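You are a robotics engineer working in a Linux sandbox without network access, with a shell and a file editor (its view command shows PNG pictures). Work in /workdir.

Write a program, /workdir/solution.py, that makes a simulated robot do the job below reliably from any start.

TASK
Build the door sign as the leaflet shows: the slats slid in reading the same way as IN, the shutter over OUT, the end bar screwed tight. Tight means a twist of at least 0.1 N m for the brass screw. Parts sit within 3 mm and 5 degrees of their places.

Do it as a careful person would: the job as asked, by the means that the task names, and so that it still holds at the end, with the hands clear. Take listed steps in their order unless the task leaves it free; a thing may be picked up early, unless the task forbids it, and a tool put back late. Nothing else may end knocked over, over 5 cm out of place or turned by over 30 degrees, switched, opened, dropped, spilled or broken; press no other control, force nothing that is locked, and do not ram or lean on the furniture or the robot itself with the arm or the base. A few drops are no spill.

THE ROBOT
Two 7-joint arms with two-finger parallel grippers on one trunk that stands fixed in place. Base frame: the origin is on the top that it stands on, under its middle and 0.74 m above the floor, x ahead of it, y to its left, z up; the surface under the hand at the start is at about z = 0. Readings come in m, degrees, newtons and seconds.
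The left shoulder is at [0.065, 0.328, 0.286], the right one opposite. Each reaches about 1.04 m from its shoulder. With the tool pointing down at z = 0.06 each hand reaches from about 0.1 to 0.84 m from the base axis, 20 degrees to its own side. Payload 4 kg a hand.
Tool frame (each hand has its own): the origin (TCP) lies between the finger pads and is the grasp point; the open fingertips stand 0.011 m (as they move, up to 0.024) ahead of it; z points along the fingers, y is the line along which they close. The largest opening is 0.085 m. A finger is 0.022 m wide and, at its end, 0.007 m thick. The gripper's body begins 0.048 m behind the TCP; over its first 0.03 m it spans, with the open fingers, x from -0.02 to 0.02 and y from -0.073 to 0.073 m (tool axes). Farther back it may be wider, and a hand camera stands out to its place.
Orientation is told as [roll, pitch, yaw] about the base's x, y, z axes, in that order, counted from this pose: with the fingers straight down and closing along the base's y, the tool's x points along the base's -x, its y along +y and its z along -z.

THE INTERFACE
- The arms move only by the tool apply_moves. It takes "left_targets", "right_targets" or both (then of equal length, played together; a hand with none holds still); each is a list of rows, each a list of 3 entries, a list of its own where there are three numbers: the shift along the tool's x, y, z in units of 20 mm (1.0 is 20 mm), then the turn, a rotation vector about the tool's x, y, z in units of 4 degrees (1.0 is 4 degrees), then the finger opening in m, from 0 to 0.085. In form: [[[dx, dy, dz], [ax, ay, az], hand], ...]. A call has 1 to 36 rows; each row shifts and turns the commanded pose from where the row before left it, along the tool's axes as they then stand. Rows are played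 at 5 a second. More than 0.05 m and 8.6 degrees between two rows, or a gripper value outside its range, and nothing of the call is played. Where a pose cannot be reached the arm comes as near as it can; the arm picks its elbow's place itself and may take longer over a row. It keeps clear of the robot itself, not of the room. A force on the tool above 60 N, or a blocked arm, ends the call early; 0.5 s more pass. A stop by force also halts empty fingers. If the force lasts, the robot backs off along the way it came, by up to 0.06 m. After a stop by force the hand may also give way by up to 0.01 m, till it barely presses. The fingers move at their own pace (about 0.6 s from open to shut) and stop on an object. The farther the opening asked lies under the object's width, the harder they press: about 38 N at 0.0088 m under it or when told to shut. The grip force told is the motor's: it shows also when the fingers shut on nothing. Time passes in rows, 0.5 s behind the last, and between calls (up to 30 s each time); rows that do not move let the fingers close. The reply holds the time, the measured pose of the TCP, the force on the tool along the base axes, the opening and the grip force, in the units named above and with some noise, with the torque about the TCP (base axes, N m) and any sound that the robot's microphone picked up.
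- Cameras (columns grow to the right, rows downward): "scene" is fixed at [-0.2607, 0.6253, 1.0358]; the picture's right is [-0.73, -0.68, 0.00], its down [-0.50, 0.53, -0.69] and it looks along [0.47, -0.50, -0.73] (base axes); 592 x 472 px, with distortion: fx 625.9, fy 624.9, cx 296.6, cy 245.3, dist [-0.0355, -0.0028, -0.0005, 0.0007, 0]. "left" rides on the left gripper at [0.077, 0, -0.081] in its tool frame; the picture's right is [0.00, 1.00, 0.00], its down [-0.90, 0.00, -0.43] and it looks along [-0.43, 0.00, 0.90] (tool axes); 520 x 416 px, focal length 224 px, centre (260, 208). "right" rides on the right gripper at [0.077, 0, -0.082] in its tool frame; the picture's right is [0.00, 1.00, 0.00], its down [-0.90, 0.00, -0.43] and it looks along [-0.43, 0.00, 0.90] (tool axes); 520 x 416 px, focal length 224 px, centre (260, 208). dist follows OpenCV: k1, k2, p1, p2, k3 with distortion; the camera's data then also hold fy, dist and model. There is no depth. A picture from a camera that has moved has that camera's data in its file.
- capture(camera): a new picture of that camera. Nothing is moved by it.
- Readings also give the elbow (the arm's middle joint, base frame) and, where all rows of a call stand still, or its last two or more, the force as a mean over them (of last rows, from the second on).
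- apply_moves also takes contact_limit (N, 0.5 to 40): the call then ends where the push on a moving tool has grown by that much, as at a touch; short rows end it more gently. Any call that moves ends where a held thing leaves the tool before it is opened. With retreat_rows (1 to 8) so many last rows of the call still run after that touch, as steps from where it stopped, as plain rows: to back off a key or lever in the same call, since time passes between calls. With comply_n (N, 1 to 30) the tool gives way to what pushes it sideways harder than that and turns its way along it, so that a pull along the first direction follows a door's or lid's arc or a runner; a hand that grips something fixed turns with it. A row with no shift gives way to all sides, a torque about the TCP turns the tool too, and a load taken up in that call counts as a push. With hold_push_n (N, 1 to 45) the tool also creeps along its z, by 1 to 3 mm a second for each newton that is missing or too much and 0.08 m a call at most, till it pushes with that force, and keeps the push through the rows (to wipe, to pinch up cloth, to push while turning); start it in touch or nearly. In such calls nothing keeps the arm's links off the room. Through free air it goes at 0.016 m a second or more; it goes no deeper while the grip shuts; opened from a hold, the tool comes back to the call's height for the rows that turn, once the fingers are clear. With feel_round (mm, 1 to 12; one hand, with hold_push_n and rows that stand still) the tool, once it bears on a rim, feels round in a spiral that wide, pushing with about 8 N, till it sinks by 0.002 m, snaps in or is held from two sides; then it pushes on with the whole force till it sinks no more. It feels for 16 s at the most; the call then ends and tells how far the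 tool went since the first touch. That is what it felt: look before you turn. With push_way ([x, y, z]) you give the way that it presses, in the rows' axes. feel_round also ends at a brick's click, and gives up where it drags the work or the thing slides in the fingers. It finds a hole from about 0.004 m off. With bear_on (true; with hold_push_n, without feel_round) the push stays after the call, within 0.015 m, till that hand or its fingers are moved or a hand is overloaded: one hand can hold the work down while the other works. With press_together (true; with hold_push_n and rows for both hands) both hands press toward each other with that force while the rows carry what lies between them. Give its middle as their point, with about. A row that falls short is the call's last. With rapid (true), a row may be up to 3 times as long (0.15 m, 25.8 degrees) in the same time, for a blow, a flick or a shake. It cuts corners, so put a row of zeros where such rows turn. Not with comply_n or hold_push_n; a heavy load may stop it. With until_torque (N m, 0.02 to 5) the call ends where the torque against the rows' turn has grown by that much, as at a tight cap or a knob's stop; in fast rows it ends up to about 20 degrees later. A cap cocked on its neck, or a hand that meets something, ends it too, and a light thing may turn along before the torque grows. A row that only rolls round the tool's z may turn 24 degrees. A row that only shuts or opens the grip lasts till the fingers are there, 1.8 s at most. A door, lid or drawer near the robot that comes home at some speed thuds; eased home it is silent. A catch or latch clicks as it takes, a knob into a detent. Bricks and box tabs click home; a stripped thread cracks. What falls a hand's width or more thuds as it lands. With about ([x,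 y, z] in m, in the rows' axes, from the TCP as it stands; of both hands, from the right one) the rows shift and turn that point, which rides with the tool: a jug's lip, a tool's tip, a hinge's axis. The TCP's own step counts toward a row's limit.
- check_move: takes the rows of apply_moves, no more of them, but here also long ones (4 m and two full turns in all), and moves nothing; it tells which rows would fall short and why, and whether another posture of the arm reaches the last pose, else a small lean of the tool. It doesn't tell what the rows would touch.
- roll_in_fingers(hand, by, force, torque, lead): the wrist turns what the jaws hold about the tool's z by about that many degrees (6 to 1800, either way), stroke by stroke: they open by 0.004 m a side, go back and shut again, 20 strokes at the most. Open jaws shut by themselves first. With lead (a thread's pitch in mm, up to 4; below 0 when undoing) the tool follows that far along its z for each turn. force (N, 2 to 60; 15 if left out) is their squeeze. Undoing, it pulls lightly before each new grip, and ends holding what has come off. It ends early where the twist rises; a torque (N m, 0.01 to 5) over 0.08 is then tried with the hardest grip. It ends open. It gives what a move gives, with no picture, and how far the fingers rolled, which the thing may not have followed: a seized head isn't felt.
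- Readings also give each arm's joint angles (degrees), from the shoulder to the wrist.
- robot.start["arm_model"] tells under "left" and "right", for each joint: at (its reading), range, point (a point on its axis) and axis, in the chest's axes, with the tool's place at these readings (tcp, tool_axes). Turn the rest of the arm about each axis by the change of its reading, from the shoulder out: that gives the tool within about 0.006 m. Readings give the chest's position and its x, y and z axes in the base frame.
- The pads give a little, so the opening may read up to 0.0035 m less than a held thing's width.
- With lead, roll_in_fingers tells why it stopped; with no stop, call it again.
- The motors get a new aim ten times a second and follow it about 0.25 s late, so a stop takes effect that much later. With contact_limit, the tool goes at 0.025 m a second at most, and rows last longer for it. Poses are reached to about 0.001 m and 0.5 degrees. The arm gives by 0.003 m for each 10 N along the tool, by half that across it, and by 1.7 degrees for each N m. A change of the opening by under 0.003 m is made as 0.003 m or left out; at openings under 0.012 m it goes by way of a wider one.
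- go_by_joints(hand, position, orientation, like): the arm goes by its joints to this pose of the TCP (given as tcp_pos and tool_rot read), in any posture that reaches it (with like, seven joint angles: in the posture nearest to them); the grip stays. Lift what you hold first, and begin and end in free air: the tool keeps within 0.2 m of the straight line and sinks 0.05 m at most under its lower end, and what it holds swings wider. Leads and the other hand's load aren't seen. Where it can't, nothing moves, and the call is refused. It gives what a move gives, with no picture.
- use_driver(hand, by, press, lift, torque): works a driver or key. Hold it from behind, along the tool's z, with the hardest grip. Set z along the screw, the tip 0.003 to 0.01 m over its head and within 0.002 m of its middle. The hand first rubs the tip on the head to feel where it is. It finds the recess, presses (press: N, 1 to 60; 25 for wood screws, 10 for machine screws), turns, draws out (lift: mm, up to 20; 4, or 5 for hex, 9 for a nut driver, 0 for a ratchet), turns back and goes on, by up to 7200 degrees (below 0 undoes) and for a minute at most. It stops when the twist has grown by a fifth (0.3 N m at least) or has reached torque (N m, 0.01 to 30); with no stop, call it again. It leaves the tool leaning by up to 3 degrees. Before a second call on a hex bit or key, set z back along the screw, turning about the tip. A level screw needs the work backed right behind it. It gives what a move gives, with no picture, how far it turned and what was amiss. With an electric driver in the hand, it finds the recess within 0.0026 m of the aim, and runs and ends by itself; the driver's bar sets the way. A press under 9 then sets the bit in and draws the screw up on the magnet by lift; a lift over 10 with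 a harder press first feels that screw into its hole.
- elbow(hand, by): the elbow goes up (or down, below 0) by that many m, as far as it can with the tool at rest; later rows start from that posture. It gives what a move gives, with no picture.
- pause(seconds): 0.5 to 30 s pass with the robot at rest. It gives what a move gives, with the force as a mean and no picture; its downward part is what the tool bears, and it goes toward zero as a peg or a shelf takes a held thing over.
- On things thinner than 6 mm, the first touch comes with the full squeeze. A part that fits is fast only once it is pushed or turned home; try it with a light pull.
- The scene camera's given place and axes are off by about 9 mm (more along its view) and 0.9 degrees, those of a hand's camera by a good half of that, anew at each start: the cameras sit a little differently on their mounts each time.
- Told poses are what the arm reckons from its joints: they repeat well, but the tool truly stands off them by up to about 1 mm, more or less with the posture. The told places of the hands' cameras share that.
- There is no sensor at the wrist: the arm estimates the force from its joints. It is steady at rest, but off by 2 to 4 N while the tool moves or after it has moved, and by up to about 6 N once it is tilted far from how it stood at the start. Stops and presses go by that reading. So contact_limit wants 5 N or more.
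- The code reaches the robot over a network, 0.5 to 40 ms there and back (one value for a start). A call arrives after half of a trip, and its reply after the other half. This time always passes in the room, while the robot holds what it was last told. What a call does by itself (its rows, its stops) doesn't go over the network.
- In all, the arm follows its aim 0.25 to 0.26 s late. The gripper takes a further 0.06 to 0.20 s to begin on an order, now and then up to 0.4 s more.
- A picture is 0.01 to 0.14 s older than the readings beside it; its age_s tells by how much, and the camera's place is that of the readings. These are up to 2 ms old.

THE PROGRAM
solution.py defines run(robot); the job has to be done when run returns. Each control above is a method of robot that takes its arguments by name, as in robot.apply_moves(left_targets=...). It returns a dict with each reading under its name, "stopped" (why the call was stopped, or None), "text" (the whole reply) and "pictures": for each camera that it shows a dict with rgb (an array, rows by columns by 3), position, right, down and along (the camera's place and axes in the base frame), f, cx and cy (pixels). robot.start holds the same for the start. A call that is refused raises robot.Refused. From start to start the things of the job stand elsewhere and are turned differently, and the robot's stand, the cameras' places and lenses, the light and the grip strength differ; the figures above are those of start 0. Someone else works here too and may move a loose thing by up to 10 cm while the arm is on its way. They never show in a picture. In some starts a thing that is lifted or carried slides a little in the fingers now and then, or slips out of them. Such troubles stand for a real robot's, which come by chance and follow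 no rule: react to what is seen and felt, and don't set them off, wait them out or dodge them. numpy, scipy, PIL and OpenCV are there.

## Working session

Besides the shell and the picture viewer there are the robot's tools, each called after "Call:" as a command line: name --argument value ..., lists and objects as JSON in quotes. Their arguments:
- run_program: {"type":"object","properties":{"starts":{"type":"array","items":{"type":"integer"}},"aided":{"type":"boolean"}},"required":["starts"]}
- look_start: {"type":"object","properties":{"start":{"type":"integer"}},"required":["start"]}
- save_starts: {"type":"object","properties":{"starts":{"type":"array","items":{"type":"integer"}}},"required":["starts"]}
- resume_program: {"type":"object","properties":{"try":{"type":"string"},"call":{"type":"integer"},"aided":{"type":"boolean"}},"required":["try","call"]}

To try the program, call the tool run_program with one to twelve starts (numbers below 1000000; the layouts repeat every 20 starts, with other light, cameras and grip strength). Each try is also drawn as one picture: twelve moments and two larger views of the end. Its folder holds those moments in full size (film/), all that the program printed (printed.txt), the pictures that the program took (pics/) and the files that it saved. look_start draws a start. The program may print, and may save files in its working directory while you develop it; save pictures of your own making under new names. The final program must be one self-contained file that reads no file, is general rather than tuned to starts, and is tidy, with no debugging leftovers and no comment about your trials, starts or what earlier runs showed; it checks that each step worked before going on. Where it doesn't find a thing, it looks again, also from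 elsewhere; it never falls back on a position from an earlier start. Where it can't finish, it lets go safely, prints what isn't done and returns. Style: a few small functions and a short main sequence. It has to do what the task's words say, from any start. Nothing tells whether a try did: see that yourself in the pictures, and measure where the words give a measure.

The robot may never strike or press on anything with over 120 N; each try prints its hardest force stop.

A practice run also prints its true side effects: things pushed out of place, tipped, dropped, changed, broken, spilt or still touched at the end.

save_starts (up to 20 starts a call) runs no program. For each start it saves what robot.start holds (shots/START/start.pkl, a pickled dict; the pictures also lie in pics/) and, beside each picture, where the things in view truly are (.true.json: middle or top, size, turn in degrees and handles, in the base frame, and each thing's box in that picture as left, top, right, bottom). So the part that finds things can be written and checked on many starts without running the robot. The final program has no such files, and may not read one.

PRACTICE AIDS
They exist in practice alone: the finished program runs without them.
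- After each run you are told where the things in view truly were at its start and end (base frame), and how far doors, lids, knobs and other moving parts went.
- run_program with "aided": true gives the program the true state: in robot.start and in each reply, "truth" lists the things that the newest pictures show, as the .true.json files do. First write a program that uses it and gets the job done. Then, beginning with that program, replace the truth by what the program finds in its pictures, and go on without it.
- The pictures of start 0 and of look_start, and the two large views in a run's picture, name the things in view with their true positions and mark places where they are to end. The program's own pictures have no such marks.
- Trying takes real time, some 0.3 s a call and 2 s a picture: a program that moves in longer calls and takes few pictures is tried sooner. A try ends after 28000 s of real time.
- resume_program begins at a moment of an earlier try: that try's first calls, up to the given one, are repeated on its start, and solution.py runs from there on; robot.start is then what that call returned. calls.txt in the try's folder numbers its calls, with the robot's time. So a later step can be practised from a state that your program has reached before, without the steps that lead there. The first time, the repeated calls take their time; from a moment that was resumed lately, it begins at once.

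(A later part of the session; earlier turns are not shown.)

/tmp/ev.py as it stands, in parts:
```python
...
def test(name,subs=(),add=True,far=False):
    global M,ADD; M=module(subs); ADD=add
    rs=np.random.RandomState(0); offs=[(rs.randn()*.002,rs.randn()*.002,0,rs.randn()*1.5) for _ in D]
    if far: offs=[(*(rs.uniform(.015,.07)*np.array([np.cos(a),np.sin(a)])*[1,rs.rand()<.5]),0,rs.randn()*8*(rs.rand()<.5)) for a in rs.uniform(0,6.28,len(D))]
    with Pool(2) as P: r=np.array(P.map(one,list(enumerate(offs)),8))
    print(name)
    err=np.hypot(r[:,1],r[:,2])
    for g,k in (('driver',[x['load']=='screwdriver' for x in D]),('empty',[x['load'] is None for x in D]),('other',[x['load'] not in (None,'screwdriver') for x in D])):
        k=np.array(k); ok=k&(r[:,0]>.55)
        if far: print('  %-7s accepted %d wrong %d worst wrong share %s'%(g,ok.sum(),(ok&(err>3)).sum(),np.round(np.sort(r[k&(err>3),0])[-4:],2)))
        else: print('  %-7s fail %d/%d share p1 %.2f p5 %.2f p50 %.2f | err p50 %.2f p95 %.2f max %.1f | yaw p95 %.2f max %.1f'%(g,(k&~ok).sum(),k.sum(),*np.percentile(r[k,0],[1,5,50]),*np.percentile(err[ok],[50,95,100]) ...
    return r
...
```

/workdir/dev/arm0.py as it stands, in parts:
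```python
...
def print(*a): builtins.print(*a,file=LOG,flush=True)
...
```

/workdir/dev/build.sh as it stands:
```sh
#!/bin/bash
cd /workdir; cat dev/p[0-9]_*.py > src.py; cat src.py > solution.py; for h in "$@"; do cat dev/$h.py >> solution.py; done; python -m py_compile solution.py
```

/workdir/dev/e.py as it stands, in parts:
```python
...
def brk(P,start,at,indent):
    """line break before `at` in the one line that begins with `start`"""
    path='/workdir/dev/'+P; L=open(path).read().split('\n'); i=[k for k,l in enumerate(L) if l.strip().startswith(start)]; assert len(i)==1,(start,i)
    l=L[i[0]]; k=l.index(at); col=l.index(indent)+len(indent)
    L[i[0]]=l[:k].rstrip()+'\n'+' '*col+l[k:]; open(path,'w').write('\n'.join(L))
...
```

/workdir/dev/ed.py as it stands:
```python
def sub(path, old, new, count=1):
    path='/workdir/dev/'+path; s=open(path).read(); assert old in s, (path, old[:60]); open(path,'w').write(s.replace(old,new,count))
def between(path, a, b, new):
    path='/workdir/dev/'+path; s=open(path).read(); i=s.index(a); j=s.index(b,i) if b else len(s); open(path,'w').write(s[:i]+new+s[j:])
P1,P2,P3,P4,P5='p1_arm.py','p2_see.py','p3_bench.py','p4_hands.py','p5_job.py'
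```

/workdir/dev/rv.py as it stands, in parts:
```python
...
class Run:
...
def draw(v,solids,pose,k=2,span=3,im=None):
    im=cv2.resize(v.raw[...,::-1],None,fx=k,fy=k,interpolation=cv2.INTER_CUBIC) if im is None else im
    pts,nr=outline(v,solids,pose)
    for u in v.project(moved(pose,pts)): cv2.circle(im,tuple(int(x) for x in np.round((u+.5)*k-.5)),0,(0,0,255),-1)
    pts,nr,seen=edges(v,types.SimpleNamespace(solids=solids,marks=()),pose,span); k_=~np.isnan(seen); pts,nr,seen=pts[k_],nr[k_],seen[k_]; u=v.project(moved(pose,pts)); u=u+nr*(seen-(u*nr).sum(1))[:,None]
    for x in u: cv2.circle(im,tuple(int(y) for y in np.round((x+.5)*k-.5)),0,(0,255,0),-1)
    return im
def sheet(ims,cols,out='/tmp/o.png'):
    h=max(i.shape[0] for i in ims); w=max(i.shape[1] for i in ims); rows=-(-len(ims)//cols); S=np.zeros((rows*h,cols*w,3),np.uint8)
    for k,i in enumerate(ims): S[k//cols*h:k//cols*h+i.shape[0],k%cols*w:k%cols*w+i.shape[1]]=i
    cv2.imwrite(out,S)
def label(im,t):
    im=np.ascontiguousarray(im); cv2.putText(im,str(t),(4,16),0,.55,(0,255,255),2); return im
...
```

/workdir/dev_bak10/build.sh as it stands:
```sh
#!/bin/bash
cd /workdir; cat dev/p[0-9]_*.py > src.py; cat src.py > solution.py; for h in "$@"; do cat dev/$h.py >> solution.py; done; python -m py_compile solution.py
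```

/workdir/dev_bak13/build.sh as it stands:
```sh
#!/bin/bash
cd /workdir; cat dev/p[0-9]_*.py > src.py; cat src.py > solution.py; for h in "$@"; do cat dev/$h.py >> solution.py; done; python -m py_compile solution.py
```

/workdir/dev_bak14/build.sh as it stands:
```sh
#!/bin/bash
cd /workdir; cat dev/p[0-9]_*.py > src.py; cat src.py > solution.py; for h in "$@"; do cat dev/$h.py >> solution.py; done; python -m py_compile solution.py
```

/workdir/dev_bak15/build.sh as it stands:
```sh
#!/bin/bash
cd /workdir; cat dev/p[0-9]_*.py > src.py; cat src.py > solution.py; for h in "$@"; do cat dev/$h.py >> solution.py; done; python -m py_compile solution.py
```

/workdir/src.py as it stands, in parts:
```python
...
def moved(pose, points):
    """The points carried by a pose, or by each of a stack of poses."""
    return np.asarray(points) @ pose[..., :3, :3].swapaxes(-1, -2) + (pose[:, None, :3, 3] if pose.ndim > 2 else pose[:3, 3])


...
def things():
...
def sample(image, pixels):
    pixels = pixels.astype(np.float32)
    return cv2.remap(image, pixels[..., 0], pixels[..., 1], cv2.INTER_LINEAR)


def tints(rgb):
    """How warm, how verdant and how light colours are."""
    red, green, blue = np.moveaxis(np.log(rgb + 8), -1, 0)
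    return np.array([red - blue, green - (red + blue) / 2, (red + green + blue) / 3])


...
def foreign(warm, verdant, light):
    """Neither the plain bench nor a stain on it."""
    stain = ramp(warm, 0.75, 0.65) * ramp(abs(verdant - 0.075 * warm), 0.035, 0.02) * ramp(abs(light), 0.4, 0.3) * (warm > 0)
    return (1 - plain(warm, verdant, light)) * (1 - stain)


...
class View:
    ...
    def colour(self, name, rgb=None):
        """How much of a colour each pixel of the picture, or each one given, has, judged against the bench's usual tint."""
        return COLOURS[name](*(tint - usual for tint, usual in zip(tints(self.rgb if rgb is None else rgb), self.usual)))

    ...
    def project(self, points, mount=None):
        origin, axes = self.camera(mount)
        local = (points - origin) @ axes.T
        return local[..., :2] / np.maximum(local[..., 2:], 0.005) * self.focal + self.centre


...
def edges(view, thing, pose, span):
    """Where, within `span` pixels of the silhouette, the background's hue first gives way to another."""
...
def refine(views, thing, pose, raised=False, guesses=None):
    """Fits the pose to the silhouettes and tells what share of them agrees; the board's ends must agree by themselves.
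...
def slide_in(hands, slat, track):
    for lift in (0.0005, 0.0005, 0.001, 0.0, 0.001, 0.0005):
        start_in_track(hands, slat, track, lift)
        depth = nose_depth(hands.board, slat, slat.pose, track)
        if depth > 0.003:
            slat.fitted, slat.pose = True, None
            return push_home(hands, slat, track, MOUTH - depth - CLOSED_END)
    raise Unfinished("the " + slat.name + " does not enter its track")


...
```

View /tmp/o.png

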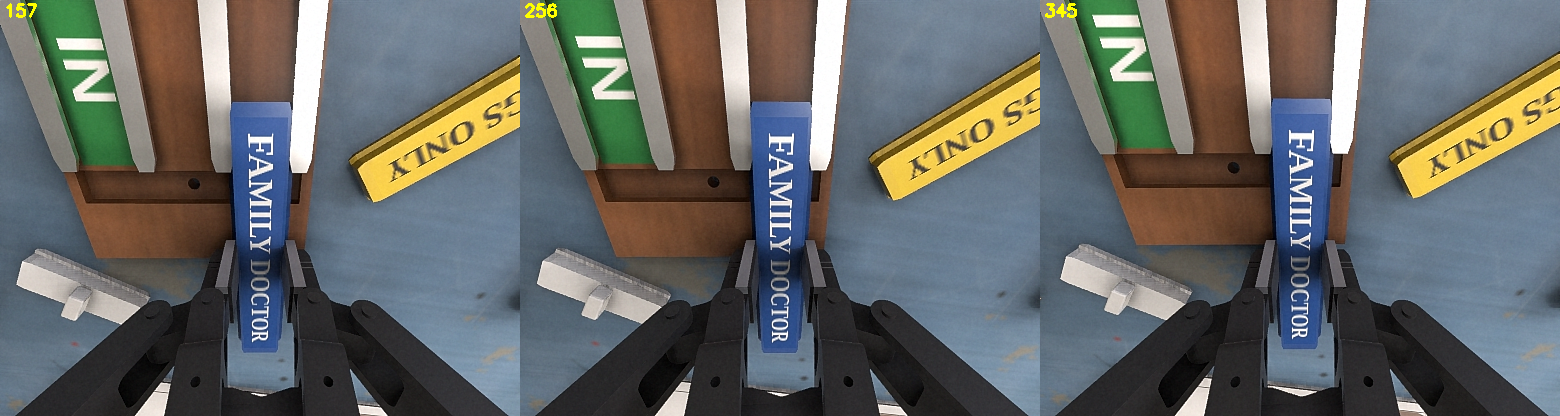

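```bash
cd /workdir; cat > /tmp/t1.py <<'E'
import sys; sys.path.insert(0,'/workdir/dev')
from rv import *
R=Run('071_start165'); b=things()[0]; ims=[]
for n in (157,227,256,284,345):
    v=R[n]; P=v.poses['board']
    p,s=refine([v],b,P)
    pts,nr,seen=edges(v,b,p,2); gap=(v.project(moved(p,pts))*nr).sum(1)-seen
    ag=abs(gap)<1; e=abs(pts[:,0])>.114
    print(n,'share',round(s,2),'all',ag.sum(),len(ag),'ends',ag[e].sum(),e.sum(),'mouth',(pts[:,0]>.114).sum(),'nan ends',np.isnan(seen[e]).sum(), np.round((np.linalg.inv(P)@p)[:3,3]*1e3,1))
    if n in (157,256,345): ims.append(label(draw(v,b.solids,p,k=1.5*1,span=2),n)) if False else ims.append(label(draw(v,b.solids,p,k=2,span=2)[0:500,200:900],n))
sheet(ims,2,'/tmp/o2.png')
E
python3 /tmp/t1.py
```

```text
157 share 0.33 all 64 90 ends 7 30 mouth 30 nan ends 23 [-0.4  0.3  0. ]Traceback (most recent call last):
  File "/tmp/t1.py", line 10, in <module>
    if n in (157,256,345): ims.append(label(draw(v,b.solids,p,k=1.5*1,span=2),n)) if False else ims.append(label(draw(v,b.solids,p,k=2,span=2)[0:500,200:900],n))
                                                                                                                 ~~~~^^^^^^^^^^^^^^^^^^^^^^^^^
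  File "/workdir/dev/rv.py", line 25, in draw
    pts,nr,seen=edges(v,types.SimpleNamespace(solids=solids,marks=()),pose,span); k_=~np.isnan(seen); pts,nr,seen=pts[k_],nr[k_],seen[k_]; u=v.project(moved(pose,pts)); u=u+nr*(seen-(u*nr).sum(1))[:,None]
                ~~~~~^^^^^^^^^^^^^^^^^^^^^^^^^^^^^^^^^^^^^^^^^^^^^^^^^^^^^^^^^^^
  File "/workdir/src.py", line 570, in edges
    if thing.name == "board":
       ^^^^^^^^^^
AttributeError: 'types.SimpleNamespace' object has no attribute 'name'
```

```bash
cd /workdir; sed -i 's/types.SimpleNamespace(solids=solids,marks=())/types.SimpleNamespace(solids=solids,marks=(),name="board")/' dev/rv.py; cat > /tmp/t1.py <<'E'
import sys; sys.path.insert(0,'/workdir/dev')
from rv import *
np.set_printoptions(precision=2)
R=Run('071_start165'); b=things()[0]; ims=[]
for n in (157,227,256,284,345):
    v=R[n]; P=v.poses['board']
    p,s=refine([v],b,P)
    pts,nr,seen=edges(v,b,p,2); gap=(v.project(moved(p,pts))*nr).sum(1)-seen
    ag=abs(gap)<1; e=abs(pts[:,0])>.114
    print(n,'share',round(s,2),'all',ag.sum(),len(ag),'ends',ag[e].sum(),e.sum(),'mouth',(pts[:,0]>.114).sum(),'nan ends',np.isnan(seen[e]).sum(), np.round((np.linalg.inv(P)@p)[:3,3]*1e3,1))
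    if n==157:
        px=v.project(moved(p,pts[e]))+4*nr[e]; c=sample(v.rgb,px[None])[0]
        t=tints(c).T-v.usual
        print(np.c_[t,v.colour('solid',c),v.colour('wood',c),gap[e]])
        c=sample(v.rgb,(px-8*nr[e])[None])[0]; print(np.c_[tints(c).T-v.usual,v.colour('wood',c)][::4])
E
python3 /tmp/t1.py; ls -la /tmp/boardviews.pkl; grep -l boardviews /tmp/*.py
```

```text
157 share 0.33 all 64 90 ends 7 30 mouth 30 nan ends 23 [-0.4  0.3  0. ]
[[ 0.09  0.01 -0.68  0.    0.    0.25]
 [ 0.13  0.01 -0.65  0.    0.    0.25]
 [ 0.21  0.03 -0.61  0.96  0.     nan]
 [ 0.23  0.01 -0.59  1.    0.     nan]
 [ 0.14  0.02 -0.63  0.15  0.    0.25]
 [ 0.14  0.01 -0.61  0.15  0.    0.25]
 [ 0.27  0.   -0.59  1.    0.     nan]
 [ 0.33  0.03 -0.62  1.    0.     nan]
 [ 0.3   0.01 -0.56  1.    0.     nan]
 [ 0.3   0.   -0.56  1.    0.     nan]
 [ 0.35  0.01 -0.55  1.    0.     nan]
 [ 0.4   0.02 -0.53  1.    0.     nan]
 [ 0.4   0.   -0.51  1.    0.     nan]
 [ 0.39  0.01 -0.51  1.    0.     nan]
 [ 0.41  0.02 -0.51  1.    0.     nan]
 [ 0.42  0.02 -0.53  1.    0.     nan]
 [ 0.41 -0.   -0.5   1.    0.     nan]
 [ 0.42  0.01 -0.49  1.    0.     nan]
 [ 0.41  0.01 -0.49  1.    0.     nan]
 [ 0.4   0.01 -0.47  1.    0.     nan]
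 [ 0.4   0.02 -0.46  1.    0.     nan]
 [ 0.4   0.03 -0.47  1.    0.     nan]
 [ 0.39  0.01 -0.46  1.    0.     nan]
 [ 0.38  0.02 -0.45  1.    0.     nan]
 [ 0.39  0.   -0.43  1.    0.     nan]
 [ 0.38  0.01 -0.42  1.    0.     nan]
 [ 0.31  0.   -0.41  1.    0.     nan]
 [ 0.17  0.   -0.4   0.42  0.    0.  ]
 [ 0.05  0.01 -0.44  0.    0.   -0.75]
 [ 0.05  0.01 -0.41  0.    0.    0.  ]]
[[ 0.92 -0.04 -0.82  1.  ]
 [ 0.98 -0.02 -0.64  1.  ]
 [ 0.95 -0.03 -0.53  1.  ]
 [ 0.95 -0.03 -0.44  1.  ]
 [ 1.01 -0.02 -0.45  1.  ]
 [ 1.01 -0.03 -0.39  1.  ]
 [ 1.02 -0.02 -0.36  1.  ]
 [ 0.98 -0.04 -0.35  1.  ]]
227 share 0.33 all 64 90 ends 7 30 mouth 30 nan ends 23 [-0.2  0.   0. ]
256 share 0.43 all 66 90 ends 9 30 mouth 30 nan ends 21 [ 0.3 -0.1  0. ]
284 share 0.33 all 66 91 ends 8 30 mouth 30 nan ends 22 [-0.5  0.3  0. ]
345 share 0.93 all 85 92 ends 28 32 mouth 32 nan ends 4 [-6.6 -0.6  0. ]
-rw-r--r-- 1 agent agent 457516716 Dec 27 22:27 /tmp/boardviews.pkl
/tmp/ds.py
/tmp/ev.py
```

```bash
cd /workdir; dev/build.sh log; cat > /tmp/ev2.py <<'E'
import sys; sys.path.insert(0,'/tmp')
from ev import *
A=[('view.colour("solid", strip[:, -1] - 8) < 0.9','view.colour("obstacle", strip[:, -1] - 8) < 0.9'),('    "solid": foreign,\n','    "solid": foreign,\n    "obstacle": lambda w, v, light: foreign(w, v, np.maximum(light, light / 3)),\n')]
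for far in (False,True):
    test('base',add=False,far=far); test('shade',A,add=False,far=far)
E
time python3 /tmp/ev2.py
```

```text
base
  driver  fail 0/227 share p1 0.63 p5 0.73 p50 0.91 | err p50 0.90 p95 2.06 max 2.8 | yaw p95 0.77 max 1.6
  empty   fail 1/136 share p1 0.69 p5 0.81 p50 0.92 | err p50 0.78 p95 1.92 max 4.8 | yaw p95 0.59 max 1.1
  other   fail 1/165 share p1 0.66 p5 0.77 p50 0.95 | err p50 0.70 p95 1.63 max 2.9 | yaw p95 0.59 max 1.1multiprocessing.pool.RemoteTraceback: 
"""
Traceback (most recent call last):
  File "/tmp/ev.py", line 22, in one
    p,s=M['refine']([x['view']],b,x['T']@f(*off))
        ~~~~~~~~~~~^^^^^^^^^^^^^^^^^^^^^^^^^^^^^^
  File "<string>", line 585, in refine
  File "<string>", line 572, in edges
  File "/workdir/src.py", line 462, in colour
    return COLOURS[name](*(tint - usual for tint, usual in zip(tints(self.rgb if rgb is None else rgb), self.usual)))
           ~~~~~~~^^^^^^
KeyError: 'obstacle'
"""

The above exception was the direct cause of the following exception:

Traceback (most recent call last):
  File "/tmp/ev2.py", line 5, in <module>
    test('base',add=False,far=far); test('shade',A,add=False,far=far)
                                    ~~~~^^^^^^^^^^^^^^^^^^^^^^^^^^^^^
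  File "/tmp/ev.py", line 29, in test
    with Pool(2) as P: r=np.array(P.map(one,list(enumerate(offs)),8))
                                  ~~~~~^^^^^^^^^^^^^^^^^^^^^^^^^^^^^
KeyError: 'obstacle'

real	0m31.516s
user	0m53.293s
sys	0m6.109s
```

```bash
cd /workdir; sed -i "s/    global M,ADD; M=module(subs); ADD=add/    global M,ADD; M=module(subs); ADD=add; src.COLOURS.update(M['COLOURS'])/" /tmp/ev.py; sed -i "s/^for far.*/test('shade',A,add=False)\nfor far in (True,):/" /tmp/ev2.py; time python3 /tmp/ev2.py
```

```text
shade
  driver  fail 0/227 share p1 0.67 p5 0.75 p50 0.91 | err p50 0.90 p95 2.06 max 2.8 | yaw p95 0.77 max 1.6
  empty   fail 1/136 share p1 0.69 p5 0.81 p50 0.92 | err p50 0.78 p95 1.92 max 4.8 | yaw p95 0.59 max 1.1
  other   fail 1/165 share p1 0.67 p5 0.79 p50 0.95 | err p50 0.70 p95 1.63 max 2.9 | yaw p95 0.60 max 1.1
base
  driver  accepted 83 wrong 2 worst wrong share [0.45 0.52 0.56 0.57]
  empty   accepted 21 wrong 2 worst wrong share [0.38 0.5  0.71 0.72]
  other   accepted 24 wrong 5 worst wrong share [0.75 0.86 0.87 0.89]
shade
  driver  accepted 82 wrong 2 worst wrong share [0.47 0.52 0.56 0.57]
  empty   accepted 21 wrong 2 worst wrong share [0.38 0.5  0.71 0.72]
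  other   accepted 24 wrong 5 worst wrong share [0.75 0.86 0.87 0.89]
real	1m22.190s
user	2m23.809s
sys	0m15.132s
```

```bash
cd /workdir/dev; cat > e.py <<'E'
from ed import *
sub(P2,'view.colour("solid", strip[:, -1] - 8) < 0.9','view.colour("solid, not shaded stain", strip[:, -1] - 8) < 0.9')
sub(P2,'    "solid": foreign,\n','    "solid": foreign,\n    "solid, not shaded stain": lambda w, v, light: foreign(w, v, np.maximum(light, light / 3)),\n')
sub(P5,'for lift in (0.0005, 0.0005, 0.001, 0.0, 0.001, 0.0005):','for lift in (0.0005, 0.0005, 0.001, 0.0, 0.001) * 2:')
E
python3 e.py; cd ..; dev/build.sh log; python3 /tmp/t1.py | grep share; cat dev/build.sh; cat dev/log.py | head -120; cat dev/p1_arm.py dev/p3_bench.py
```

```text
157 share 0.97 all 87 90 ends 30 30 mouth 30 nan ends 0 [-0.4  0.3  0. ]
227 share 0.98 all 87 90 ends 30 30 mouth 30 nan ends 0 [-0.2 -0.   0. ]
256 share 0.94 all 83 89 ends 27 30 mouth 30 nan ends 1 [ 0.3 -0.1  0. ]
284 share 0.97 all 88 91 ends 30 30 mouth 30 nan ends 0 [-0.6  0.3  0. ]
345 share 0.98 all 89 92 ends 32 32 mouth 32 nan ends 0 [-6.6 -0.6  0. ]
#!/bin/bash
cd /workdir; cat dev/p[0-9]_*.py > src.py; cat src.py > solution.py; for h in "$@"; do cat dev/$h.py >> solution.py; done; python -m py_compile solution.py


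import builtins, pickle, time, traceback
import types as _types
_J = open('joints.txt', 'w'); _ARMS = []
_L = open('log.txt', 'w'); _T = {}; _N = [0]; _D = [0]; _V = []; _H = []; _NOW = [0]
_NAMES = {'board': 'door sign board', 'screw': 'brass screw', 'screwdriver': 'cross screwdriver'}
def log(*a): builtins.print('%4d %4.0f' % (_N[0], _NOW[0]), ' ' * _D[0], *a, file=_L, flush=True)
def _p(p): return '(%.1f,%.1f,%.1f,%.1f%s)' % (*p[:3, 3] * 1e3, heading(p), ' p%.0f' % np.degrees(np.arcsin(p[2, 0])) if abs(p[2, 0]) > .02 else '')
def _s(x):
    if isinstance(x, (Thing,)): return x.name
    if isinstance(x, Arm): return x.side[0].upper()
    if isinstance(x, View): return 'v%d' % x.n
    if isinstance(x, Hands): return ''
    if isinstance(x, np.ndarray): return _p(x) if x.shape == (4, 4) else '' if x.size > 20 else str(np.round(x, 3).tolist())
    if isinstance(x, (float, np.floating)): return '%.4g' % x
    if isinstance(x, (list, tuple)): return '[' + ','.join(map(_s, x)) + ']' if len(x) < 5 else '[%d]' % len(x)
    return '' if callable(x) else str(x)
def _true(th):
    t = _T.get(_NAMES.get(th.name, th.name))
    if t: return frame(*t['centre'], t['yaw'] + (90 if th.name == 'end bar' else 0))
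def _err(th):
    T = _true(th)
    if T is None or th.pose is None: return '' if th.pose is None else _p(th.pose)
    d = np.linalg.inv(th.pose @ frame(.011 * (th.top < .005))) @ T
    return _p(th.pose) + ' true' + _p(d) + (' standing' if th.top > .02 else ' facedown' if th.face_down else '') + ' tilt%s' % _T[_NAMES.get(th.name, th.name)].get('tilt')
def _wrap(owner, name, enter=True, extra=None):
    f = getattr(owner, name) if owner else globals()[name]
    def g(*a, **k):
        head = name + ' ' + ' '.join(_s(x) for x in a)
        if enter: log(head)
        _D[0] += 1
        try: r = f(*a, **k)
        finally: _D[0] -= 1
        if r is not None or extra: log(name if enter else head, '->', _s(r), extra(*a) if extra else '')
        return r
    setattr(owner, name, g) if owner else globals().__setitem__(name, g)
def _inboard():
    B = _true(_H[0].board)
    return '' if B is None else ' '.join(th.name[:2] + _p(np.linalg.inv(frame(*B[:2, 3], 0, heading(B))) @ _true(th)) for th in _H[0].things[1:] if _true(th) is not None and np.linalg.norm((_true(th) - B)[:2, 3]) < .17)
def _tru(arm):
    r = arm.reply; s = ' Fz%.0f Mz%.2f tip%.1f' % (r[arm.side + '_ft_force'][2], r[arm.side + '_moment'][2], (arm.pose @ arm.held @ DRIVER_LYING)[2, 3] * 1e3)
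    if 'brass screw' not in _T: return s
    B = _T['door sign board']; S = _T['brass screw']; D = _T['cross screwdriver']
    return s + ' screw %.0f z%.0f foot %.0f' % (wrap(S['yaw'] - B['yaw']), S['centre'][2] * 1e3, D['foot_top_z'][0] * 1e3)
def _heldtrue(h, arm, v):
    T = _true(arm.load); P = arm.pose @ arm.held
    return (_s([screw_length(v) * 1e3, screw_length(arm.reference) * 1e3]) if arm.load.name == 'screw' else '') + str(np.round(creep(arm.reference, v, arm.load, arm.held), 2).tolist()) + ('' if T is None else ' true' + _p(np.linalg.inv(P) @ T) + ' tilt %s' % _T[_NAMES.get(arm.load.name, arm.load.name)].get('tilt'))
_wrap(Hands, 'close_on', False, lambda h, a, *r: 'w%.1f f%.1f' % (a.width * 1e3, a.reply[a.side + '_gripper_force']))
for _n in ('survey', 'find', 'pick', 'carry', 'lay', 'turn_over', 'bring', 'feel', 'clear_lane', 'shove'): _wrap(Hands, _n)
_wrap(Hands, 'inspect', False, lambda *a: _inboard())
_wrap(Hands, 'calibrate', True, lambda h, a: _s(a.mount * 1e3) + _err(h.board))
_wrap(Hands, 'locate', False, lambda h, v, th, *a: _err(th))
_wrap(Hands, 'confirm', False, lambda h, v, th: 's%.2f ' % _SH[-1] + _err(th))
_wrap(Hands, 'follow', False, lambda h, v: 's%.2f ' % max(_SH[-8:]) + _err(h.board) + (_tru(v[0].arm) if v[0].arm.load is h.things[6] else ''))
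_wrap(Hands, 'steady', False, _heldtrue)
_wrap(Hands, 'shift', False)
_wrap(Arm, 'untangle', False, lambda a: a.side)
_anchor = Arm.anchor
def _anchor2(a):
    q = a.reply[a.side + '_joint angles']
    if abs(q[2]) > 45 or q[5] < 0: log('posture', a.side, np.round(q).astype(int).tolist())
    _anchor(a)
Arm.anchor = _anchor2
_pa = Hands.put_aside
def _pa2(h, arm, *a):
    if arm.load: log('put_aside', arm.load.name)
    return _pa(h, arm, *a)
Hands.put_aside = _pa2
_route = Bench.route
def _route2(b, arm, goal):
    r = _route(b, arm, goal)
    if r[0].any() or r[1]: log('route', _s(r))
    return r
Bench.route = _route2
for _n in ('start_in_track', 'push_home', 'set_bar', 'lower_bar', 'lift_out', 'stand_screw', 'tighten', 'roll_down', 'roll_over', 'gauge_tip', 'drive', 'stroke', 'put_back'): _wrap(None, _n)
_hole = dark_spot
def dark_spot(v, p, *a):
    r = _hole(v, p, *a); log('hole', _s(v), None if r is None else _s((np.linalg.inv(p) @ r)[:2, 3] * 1e3)); return r
_SH = []; _refine = refine
def refine(*a, **k):
    r = _refine(*a, **k); _SH.append(r[1]); return r
_look = Hands.look
def _look2(h, arm):
    v = _look(h, arm); v.n = _N[0]
    _V.append(dict(n=v.n, side=arm.side, pose=arm.pose, width=arm.width, mount=arm.mount, lever=arm.lever, held=arm.held, load=arm.load and arm.load.name, truth=dict(_T), poses={t.name: t.pose for t in h.things}))
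    pickle.dump(_V, open('views.pkl', 'wb')); return v
Hands.look = _look2
_init = Hands.__init__
def _init2(h, robot): _init(h, robot); _H.append(h); _ARMS.extend(h.arms)
Hands.__init__ = _init2
_play = Arm.play
def _near(arm, poses):
    L, M = _T.get('leaflet'), _T.get('mug'); worst = {}
    for P in poses:
        pts = moved(P, HAND_SHAPE[:, :3]); rad = HAND_SHAPE[:, 3]
        if arm.load: c = moved(P @ arm.held, arm.load.corners); pts = np.vstack([pts, c]); rad = np.append(rad, np.zeros(len(c)))
        if L:
            x, y, z = moved(np.linalg.inv(frame(*L['centre'][:2], 0, L['yaw'])), pts).T
            out = np.array([abs(x) - .21, (-(y + .0965) + .44 * z) * .915, z - .265])
            d = np.where(out.max(0) < 0, out.max(0), np.linalg.norm(np.maximum(out, 0), axis=0)) - rad
            worst['leaflet'] = min(worst.get('leaflet', (1,)), (d.min(), int(d.argmin())))
        if M:
            out = np.array([np.linalg.norm(pts[:, :2] - M['centre'][:2], axis=1) - .055, pts[:, 2] - .095])
            d = np.linalg.norm(np.maximum(out, 0), axis=0) - rad
            worst['mug'] = min(worst.get('mug', (1,)), (d.min(), int(d.argmin())))
    for k, v in worst.items():
        if v[0] < .015: log('NEAR', k, '%.0f' % (v[0] * 1e3), 'point', v[1], _p(poses[-1]))
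def _play2(arm, poses, **k):
    _near(arm, poses)
    n0 = _N[0]; r = _play(arm, poses, **k)
    if not r and 'torque' in str(arm.stopped): log('firm', 'w%.1f' % (arm.width * 1e3), arm.reply[arm.side + '_gripper_force'], arm.reply[arm.side + '_moment'][2])
    elif not r and 'as much as was asked' in str(arm.stopped): log('touch', arm.side[0], _s(np.round((arm.pose - poses[-1])[:3, 3] * 1e3, 1)), 'tip %.1f' % ((arm.pose[2, 3] - fingertip(arm.width)) * 1e3), 'w%.1f' % (arm.width * 1e3))
    elif not r: log('!', arm.side[0], 'wanted', _p(poses[-1]), 'at', _p(arm.pose), 'w%.1f' % (arm.width * 1e3), arm.stopped, np.round(arm.reply[arm.side + '_joint angles']).astype(int).tolist() if not arm.stopped else '')
    return r
Arm.play = _play2
class _Robot:
    def __init__(self, robot): self.r, self.start, self.Refused = robot, robot.start, robot.Refused
    def __getattr__(self, name):
        def call(**k):
"""Builds the door sign: two slats, the shutter, the end bar and its screw.

Everything is found with the hand cameras and looked at again just before it is touched. A part that was moved,
has slipped or has fallen is searched for and taken anew. Poses are 4 x 4 matrices in the base frame; lengths are
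in metres (in millimetres for `block` and `rod`) and angles in degrees.
"""
from collections import namedtuple
from contextlib import suppress
from itertools import product

import cv2
import numpy as np
from scipy.optimize import least_squares
from scipy.spatial.transform import Rotation

UPPER_ARM, FOREARM, HAND, SHOULDER_Z = 0.4208, 0.3143, 0.310, 0.286

# The board's frame: x runs as the words read, from the closed end to the mouth; z = 0 is the bench.
TRACK, CLOSED_END, MOUTH, HOLE = 0.03575, -0.0993, 0.060, 0.070
POCKET_FLOOR, FACE, BAR_TOP, SLAT_TOP = 0.0103, 0.016, 0.026, 0.027
# The screwdriver is worked to and fro by so many degrees each way.
SWING = 48


class Unfinished(Exception):
    """The job cannot go on."""


def frame(x=0.0, y=0.0, z=0.0, yaw=0.0):
    """A level pose as a 4 x 4 matrix."""
    c, s = np.cos(np.radians(yaw)), np.sin(np.radians(yaw))
    return np.array([[c, -s, 0, x], [s, c, 0, y], [0, 0, 1, z], [0, 0, 0, 1.0]])


def pitch(angle):
    """A turn about y that dips the x axis."""
    c, s = np.cos(np.radians(angle)), np.sin(np.radians(angle))
    return np.array([[c, 0, s, 0], [0, 1, 0, 0], [-s, 0, c, 0], [0, 0, 0, 1.0]])


def pointing(lean=0.0):
    """The tool pointing down with its camera on the +x side, the fingers leaning that way."""
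    return pitch(-lean) @ np.diag([1.0, -1.0, -1.0, 1.0])


def moved(pose, points):
    """The points carried by a pose, or by each of a stack of poses."""
    return np.asarray(points) @ pose[..., :3, :3].swapaxes(-1, -2) + (pose[:, None, :3, 3] if pose.ndim > 2 else pose[:3, 3])


def wrap(angle):
    return (angle + 180) % 360 - 180


def bearing(vector):
    return np.degrees(np.arctan2(vector[1], vector[0]))


def heading(pose):
    return bearing(pose[:2, 0])


def footprint(pose):
    """The level pose on the bench under a pose."""
    return frame(*pose[:2, 3], 0, heading(pose))


def alike(one, other):
    return np.linalg.norm((one - other)[:2, 3]) < 0.015 and abs(wrap(heading(one) - heading(other))) < 20


def line(start, goal, pace):
    """Poses in a straight line up to the goal, at most `pace` metres apart and with turns that fit into a row."""
    shift = (goal - start)[:3, 3]
    turn = Rotation.from_matrix(start[:3, :3].T @ goal[:3, :3]).as_rotvec()
    count = int(max(np.linalg.norm(shift) / pace, np.linalg.norm(turn) / min(4 * pace, 0.145))) + 1
    poses = [frame(*start[:3, 3] + shift * step / count) for step in range(1, count + 1)]
    for step, pose in enumerate(poses, 1):
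        pose[:3, :3] = start[:3, :3] @ Rotation.from_rotvec(turn * step / count).as_matrix()
    return poses


def fingertip(opening):
    """How far the fingertips stand ahead of the TCP."""
    return 0.0106 + 0.057 * (np.sqrt(1 - (0.65 - (0.085 - opening) / 0.114) ** 2) - 0.76)


class Arm:
    def __init__(self, robot, side):
        self.robot, self.side = robot, side
        self.sign = 1 if side == "left" else -1
        self.base = np.array(robot.start["arm_model"][side]["point"][0][:2])
        self.note(robot.start)
        self.aim, self.opening = self.pose, 0.085
        camera = robot.start["pictures"][side]
        self.lever = np.array([camera["right"], camera["down"], camera["along"]]) @ (camera["position"] - self.pose[:3, 3])
        self.mount = np.zeros(6)
        self.parked, self.adrift, self.knocks = False, False, 0
        self.load = self.held = self.reference = None

    def note(self, reply):
        self.reply, self.stopped = reply, reply["stopped"]
        self.width, self.angles = reply[self.side + "_grip_width"], reply[self.side + "_joint angles"]
        self.flipped = self.angles[5] < -5
        self.pose = frame(*reply[self.side + "_tcp_pos"])
        turn = Rotation.from_euler("xyz", reply[self.side + "_tool_rot"], degrees=True)
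        self.pose[:3, :3] = turn.as_matrix() @ np.diag([-1.0, 1.0, -1.0])

    def joints(self, pose):
        """Joint angles that reach the pose with the elbow straight up, or None."""
        span = moved(pose, [0, 0, -HAND]) - [*self.base, SHOULDER_Z]
        length = np.linalg.norm(span)
        if not 0.245 < length < 0.725:
            return None
        elbow = np.arccos((length**2 - UPPER_ARM**2 - FOREARM**2) / (2 * UPPER_ARM * FOREARM))
        shoulder = np.arccos(span[2] / length) - np.arcsin(FOREARM * np.sin(elbow) / length)
        swing = np.arctan2(span[1], span[0])
        wrist = Rotation.from_euler("ZY", [swing, shoulder + elbow]).as_matrix().T @ pose[:3, :3]
        roll, bend = np.arctan2(wrist[1, 2], wrist[0, 2]), np.arccos(np.clip(wrist[2, 2], -1, 1))
        twist = np.arctan2(-wrist[2, 1], wrist[2, 0])
        return np.degrees([swing, shoulder, 0, elbow, roll, bend, twist]) * [-self.sign, 1, 1, 1, self.sign, 1, self.sign]

    def strain(self, *poses):
        """0 where the arm reaches all poses at ease, more towards its limits, inf beyond them."""
        worst = 0.0
        for pose in poses:
            q = self.joints(pose)
            if q is None or not 2 < q[5] < 112 or abs(q[4]) > 95 or abs(q[6]) > 168:
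                return np.inf
            off_post = np.linalg.norm(np.linspace(self.base, moved(pose, [0, 0, -HAND])[:2], 20), axis=1).min()
            worst = max(worst, (abs(q[6]) - 115) / 30, (q[3] - 130) / 20, (35 - q[3]) / 20, (0.09 - off_post) * 60)
        return worst

    def hardship(self, poses):
        """What it costs to pass through the poses: much near the arm's limits, and where the forearm would have to spin."""
        rolls = [joints[4] for joints in map(self.joints, poses) if joints is not None]
        return 200 * sum(self.strain(pose) > 2 for pose in poses) + 2 * np.maximum(abs(wrap(np.diff(rolls))) - 30, 0).sum()

    def play(self, poses, free=False, **options):
        """Moves through the poses, in free air with an eye on the elbow; tells whether the hand got to the last one."""
        rows, rolls = [], []
        for goal in poses:
            for pose in line(self.aim, goal, 0.048):
                step, joints = np.linalg.inv(self.aim) @ pose, self.joints(pose)
                turn = Rotation.from_matrix(step[:3, :3]).as_rotvec(degrees=True)
                rows.append([(step[:3, 3] / 0.02).tolist(), (turn / 4).tolist(), self.opening])
                rolls.append(0.0 if joints is None else joints[4])
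                self.aim = pose
        while rows:
            lagging = abs(np.append(rolls, np.inf) - self.angles[4]) > 22
            count = np.clip(lagging.argmax(), 2, 8) if free else 36
            part, rows, rolls = rows[:count], rows[count:], rolls[count:]
            self.note(self.robot.apply_moves(**{self.side + "_targets": part}, **options))
            if free and not self.stopped:
                self.raise_elbow()
            if self.stopped:
                break
        if not self.stopped and np.linalg.norm((self.aim - self.pose)[:3, 3]) > 0.002:
            self.note(self.robot.apply_moves(**{self.side + "_targets": [[[0, 0, 0], [0, 0, 0], self.opening]] * 5}))
            self.adrift |= np.linalg.norm((self.aim - self.pose)[:3, 3]) > 0.002
        miss = np.linalg.inv(self.aim) @ self.pose
        arrived = np.linalg.norm(miss[:3, 3]) < 0.005 and np.trace(miss[:3, :3]) > 2.997
        if self.stopped or not arrived:
            self.aim, self.adrift = self.pose.copy(), True
        if "row's line" in str(self.stopped):
            self.aim[:3, :3] = poses[-1][:3, :3]
        if "passed its limit" in str(self.stopped):
            self.knocks += 1
            if self.knocks > 2:
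                raise Unfinished("something unseen is in the " + self.side + " arm's way")
        return arrived and not self.stopped

    def raise_elbow(self):
        """Brings the elbow back up if it has swung far out to the side, where a wall may be."""
        elbow, wrist = self.reply[self.side + "_elbow"][:2] - self.base, moved(self.pose, [0, 0, -HAND])[:2] - self.base
        ahead, aside, _ = moved(frame(yaw=-bearing(wrist)), [*elbow, 0])
        if ahead > 0.05 and abs(aside) > 0.08:
            with suppress(self.robot.Refused):
                self.note(self.robot.elbow(hand=self.side, by=0.2))

    def slide(self, goal, pace=0.03, **options):
        """Goes in a straight line, by at most `pace` metres a row."""
        return self.play(line(self.aim, goal, pace) + [goal], **options)

    def polar(self, pose):
        """Radius, azimuth, height, twist and lean of a tool pose, as seen from the arm's base."""
        out = pose[:2, 3] - self.base
        lean = np.degrees(np.arcsin(pose[2, 0]))
        return np.array([np.linalg.norm(out), bearing(out), pose[2, 3], wrap(heading(pose) - bearing(out)), lean])

    def at(self, radius, azimuth, height, twist, lean=0.0):
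        return frame(*self.base, height, azimuth) @ frame(radius, yaw=twist) @ pointing(lean)

    def sweep(self, goal, pace, bow=np.zeros(5)):
        """Poses that swing round the base to the goal, so that the wrist never has to pass its stop."""
        start, end = self.polar(self.aim), self.polar(goal)
        most = abs(end - start) + 4 * abs(bow)
        length = np.linalg.norm([most[0], np.radians(most[1]) * max(start[0], end[0]), most[2]])
        turn = np.hypot(abs((end - start)[[1, 3]].sum()) + 4 * abs(bow[[1, 3]].sum()), most[4])
        shares = np.linspace(0, 1, int(max(length / pace, turn / 7.5)) + 2)[1:]
        return np.array([self.at(*start + (end - start) * t + 4 * t * (1 - t) * bow) for t in shares])

    def travel(self, goal, bow=np.zeros(5)):
        return self.play([*self.sweep(goal, 0.04, bow), goal], free=True)

    def grip(self, opening):
        self.opening = opening
        return self.play([self.aim])

    def release(self):
        self.grip(self.load.width + 0.011)
        self.load = None

    def squared(self, pose, grip):
        """Where a thing that lay at the pose is once the fingers have centred it and turned it square."""
        square = frame(yaw=heading(self.pose) - heading(pose @ grip)) @ pose
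        square[:3, 3] = pose[:3, 3]
        return square @ frame(0, square[:3, 1] @ (self.pose - square)[:3, 3])

    def lowest(self, tool):
        """How high the lowest point of the load is with the tool at this pose."""
        return moved(tool @ self.held, self.load.corners)[:, 2].min()

    def lifted(self, tool, height):
        return frame(z=height - self.lowest(tool)) @ tool

    def tool_for(self, pose):
        """Where the tool has to be for its load to be at the pose."""
        return pose @ np.linalg.inv(self.held)

    def rise(self, height):
        if self.aim[2, 3] < height - 0.005:
            self.slide(frame(z=height - self.aim[2, 3]) @ self.aim, 0.02)

    def jump(self, goal, joints):
        """Goes by the joints, after which the pose that later rows start from is known exactly."""
        angles = Rotation.from_matrix(goal[:3, :3] @ np.diag([-1.0, 1.0, -1.0])).as_euler("xyz", degrees=True)
        self.note(self.robot.go_by_joints(hand=self.side, position=goal[:3, 3].tolist(), orientation=angles.tolist(), like=list(joints)))
        self.aim, self.adrift = goal, False

    def anchor(self):
        """Makes the commanded pose known again after a stop, and sets the elbow and the wrist right if they have strayed."""
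        with suppress(self.robot.Refused):
            if abs(wrap(self.angles[2])) > 65 or self.flipped:
                self.rise(0.22)
                self.untangle()
            elif self.adrift:
                self.jump(self.pose, self.angles)

    def untangle(self):
        """Goes to a posture with the elbow up, above the same part of the bench."""
        radius, azimuth = self.polar(self.aim)[:2]
        goal = self.at(min(radius, 0.42), azimuth, 0.33, 0)
        self.jump(goal, self.joints(goal).tolist())

    def park(self):
        """Folds the arm close to its base and swings it aside."""
        if not self.parked:
            azimuth = self.polar(self.aim)[1]
            self.rise(0.12)
            self.anchor()
            self.opening = 0.02
            self.fold((0.28, azimuth), (0.175, azimuth), (0.175, 90 * self.sign))
            self.parked = True

    def unpark(self, goal):
        if self.parked:
            self.fold((0.175, self.polar(goal)[1]), (0.28, self.polar(goal)[1]))
            self.parked, self.adrift = False, True

    def fold(self, *stations):
        for radius, azimuth in stations:
            self.travel(self.at(radius, azimuth, 0.29, 90 * self.sign))


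# Balls (x, y, z, radius) in the tool's frame that stand for the camera, the knuckles, the body and the wrist.
HAND_SHAPE = np.array([(0.077, 0.03, -0.085, 0.025), (0.077, -0.03, -0.085, 0.025),
                       (0, 0.025, -0.02, 0.016), (0, -0.025, -0.02, 0.016), (0, 0.04, -0.055, 0.025), (0, -0.04, -0.055, 0.025),
                       (0, 0, -0.11, 0.045), (0, 0, -0.2, 0.045), (0, 0, -0.31, 0.06)])
# Points in front of the board's mouth over which the slats pass.
LANE = np.array([(x, y, 0) for x in np.arange(0.125, 0.24, 0.018) for y in np.arange(-0.02, 0.06, 0.018)])


class Bench:
    """Where the bench is free, and where something low or tall stands on it."""

    STEP = 0.004

    def __init__(self, views, things, arms):
        self.things, self.pillars = things, np.array([arm.base for arm in arms])
        self.middle, ticks = things[0].pose[:2, 3], np.arange(-0.7, 0.7, self.STEP)
        taken, odd = (chart(views, colour, frame(*self.middle, 0.008), ticks, ticks) < 0.65 for colour in ("bench", "plain"))
        taken, odd = taken.astype(np.uint8), odd.astype(np.uint8)
        for thing in things:
            for layer in (taken, odd) if thing.pose is not None else ():
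                fill(layer, self.cells(moved(thing.pose, thing.box(0.012))), 0)
        tall = cv2.morphologyEx(odd, cv2.MORPH_OPEN, cv2.getStructuringElement(cv2.MORPH_ELLIPSE, (17, 17)))
        _, labels, stats, _ = cv2.connectedComponentsWithStats(taken | tall)
        taken = (taken | tall) * (stats[labels, cv2.CC_STAT_AREA] > 16)
        self.low, self.tall = ((cv2.distanceTransform(1 - layer, cv2.DIST_L2, 5) - cv2.distanceTransform(layer, cv2.DIST_L2, 5)) * self.STEP
                               for layer in (taken, tall))

    def cells(self, points):
        return (points[..., :2] - self.middle + 0.7) / self.STEP

    def room(self, points, *ignored):
        """How far rows of points are from anything on the bench."""
        gaps = [thing.distance(points) for thing in self.things if thing.pose is not None and not thing.fitted and thing not in ignored]
        return np.min(gaps + [sample(self.low, self.cells(points))], 0)

    def headroom(self, points):
        """How far rows of points are from tall things, which lean away from the board, and from the robot's pillars."""
        out = points[..., :2] - self.middle
        under = points[..., :2] - 0.15 * points[..., 2:] * out / np.maximum(np.linalg.norm(out, axis=-1, keepdims=True), 0.1)
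        pillars = np.linalg.norm(points[..., None, :2] - self.pillars, axis=-1).min(-1) - 0.05
        post = np.linalg.norm(points[..., :2], axis=-1) - np.interp(points[..., 2], (0.07, 0.13), (0.05, 0.03))
        return np.min([sample(self.tall, self.cells(under)) + 0.18 * points[..., 2], pillars, post], 0)

    def effort(self, arm, tool, thing):
        """How awkward it is to hold the thing with the tool at this pose: below 1 it is easy."""
        strain = arm.strain(tool, frame(z=0.06) @ tool)
        if np.isinf(strain):
            return strain
        tips = [(x, side * (thing.width / 2 + 0.009), 0.016, 0.005) for x in (-0.006, 0.006) for side in (1, -1)]
        balls = np.vstack([HAND_SHAPE, tips])
        points = moved(tool, balls[None, :, :3])
        low = np.where(points[..., 2] - balls[:, 3] < 0.02, self.room(points, thing), 1)
        gap = (np.minimum(self.headroom(points), low) - balls[:, 3]).min()
        return strain + 100 * max(0.0, 0.008 - gap) + 500 * max(0.0, -gap)

    def route(self, arm, goal):
        """The bow of a sweep that keeps off tall things and takes a load over few others; also whether those are high."""
        start, end, board, bar, options = arm.polar(arm.aim), arm.polar(goal), self.things[0], self.things[4], []
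        shallow = [thing for thing in self.things if thing.pose is not None and thing.high[2] < 0.017 and not thing.raised]
        outs, asides = (0, -0.05, 0.05, -0.1, 0.1, -0.16, 0.16), (0, -8, 8, -16, 16, -28, 28)
        leans = (0, -12, -25) if max(start[4], end[4]) > 10 else (0,)
        for out, aside, early, lean in product(outs, asides, (0, -0.25, 0.25), leans):
            bow = np.array([out, aside, 0, early * (end - start)[3], lean])
            poses = arm.sweep(goal, 0.04, bow)
            tight = np.maximum(0.015 + HAND_SHAPE[:, 3] - self.headroom(moved(poses, HAND_SHAPE[:, :3])), 0).max(1)
            cost, high = 100 * tight.sum() + arm.hardship(poses[::2]), False
            if arm.load:
                rim = moved(poses @ arm.held, arm.load.rim())
                tracks = (board.distance(rim) < 0.008) & (moved(np.linalg.inv(board.pose), rim)[..., 0] < (0.083 if bar.fitted else 0.064))
                high = (tracks | (self.room(rim, arm.load, board, *shallow) < 0.005)).any()
                over = (tracks.any(1).sum() * 2 + (self.room(rim, arm.load, board) < 0.008).any(1).sum()
                        + (board.distance(rim) < 0).any(1).sum())
                cost += 2 * over + 5 * high + 500 * np.maximum(0.01 - self.headroom(rim), 0).max(1).sum()
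            if cost == 0 and not options:
                return bow, high
            options.append((cost + len(poses) + 10 * abs(out) + abs(aside) / 20 + abs(early), bow, high))
        return min(options, key=lambda option: option[0])[1:]

    def spots(self, thing):
        """Poses in front of the robot where the thing could lie, with room round it and a clear way to the board, nearest first."""
        board, ticks = self.things[0], np.arange(-0.39, 0.4, 0.03)
        poses = np.array([frame(*board.pose[:2, 3] + (x, y), 0, yaw) for x in ticks for y in ticks for yaw in range(0, 360, 30)])
        room, ends = self.room(moved(poses, thing.rim()), thing).min(1), moved(poses, [thing.low * [1, 0, 0], thing.high * [1, 0, 0]])
        way = self.headroom(np.hstack(np.linspace(ends, board.pose[:3, 3], 14))).min(1)
        lane = np.linalg.norm(poses[:, None, :2, 3] - moved(board.pose, LANE)[:, :2], axis=-1).min(1) * (1 if thing.top > 0.012 else np.inf)
        rank = np.linalg.norm(poses[:, :2, 3] - thing.pose[:2, 3], axis=1) - 5 * np.minimum(room, 0.05) - 3 * np.minimum(lane, 0.08)
        rank -= 0.02 * poses[:, :2, 0] @ thing.pose[:2, 0]
        return [poses[i] for i in np.argsort(rank) if room[i] > 0.02 and way[i] > 0.04 and poses[i, 0, 3] > 0.12]

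    def board_moves(self, arms):
        """Shifts and turns of the board, the best first, after which slats can be slid in and an arm reaches everything."""
        board, ticks = self.things[0], np.arange(-0.24, 0.25, 0.02)
        moves = np.array([(x, y, 0, turn) for x in ticks for y in ticks for turn in range(-180, 180, 15)])
        cost = np.hypot(np.linalg.norm(moves[:, :2], axis=1), moves[:, 3] / 600)
        cost += 0.05 * (cost > 0.001)
        allowed = np.minimum(self.room(moved(board.pose, board.rim()[None]), board), 0.012)
        for share in np.linspace(0.1, 1, 10):
            poses = board.pose @ np.array([frame(*move * share) for move in moves])
            cost += 20 * np.maximum(allowed - self.room(moved(poses, board.rim()), board), 0).max(1)
        flat = [thing for thing in self.things if thing.high[2] < 0.013]
        cost += 100 * np.maximum(0.01 - self.room(moved(poses, LANE), board, *flat).min(1), 0)
        work = moved(poses, [(x, y, 0.1) for x, y in ((-0.01, -TRACK), (HOLE, 0), (0.15, TRACK), (0.21, 0), (0.21, TRACK))])
        cost += 20 * np.maximum(0.1 - self.headroom(work).min(1), 0)
        reach = []
        for arm in arms:
            out = work[..., :2] - arm.base
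            radii = np.linalg.norm(out, axis=-1)
            facing_base = (out * poses[:, None, :2, 0]).sum(-1) / radii
            reach.append(20 * np.maximum(abs(radii - 0.475) - 0.213, 0).max(1) + np.maximum(facing_base[:, 2:] - 0.8, 0).max(1))
        cost += np.min(reach, 0)
        return moves[np.argsort(cost)], np.sort(cost)
```

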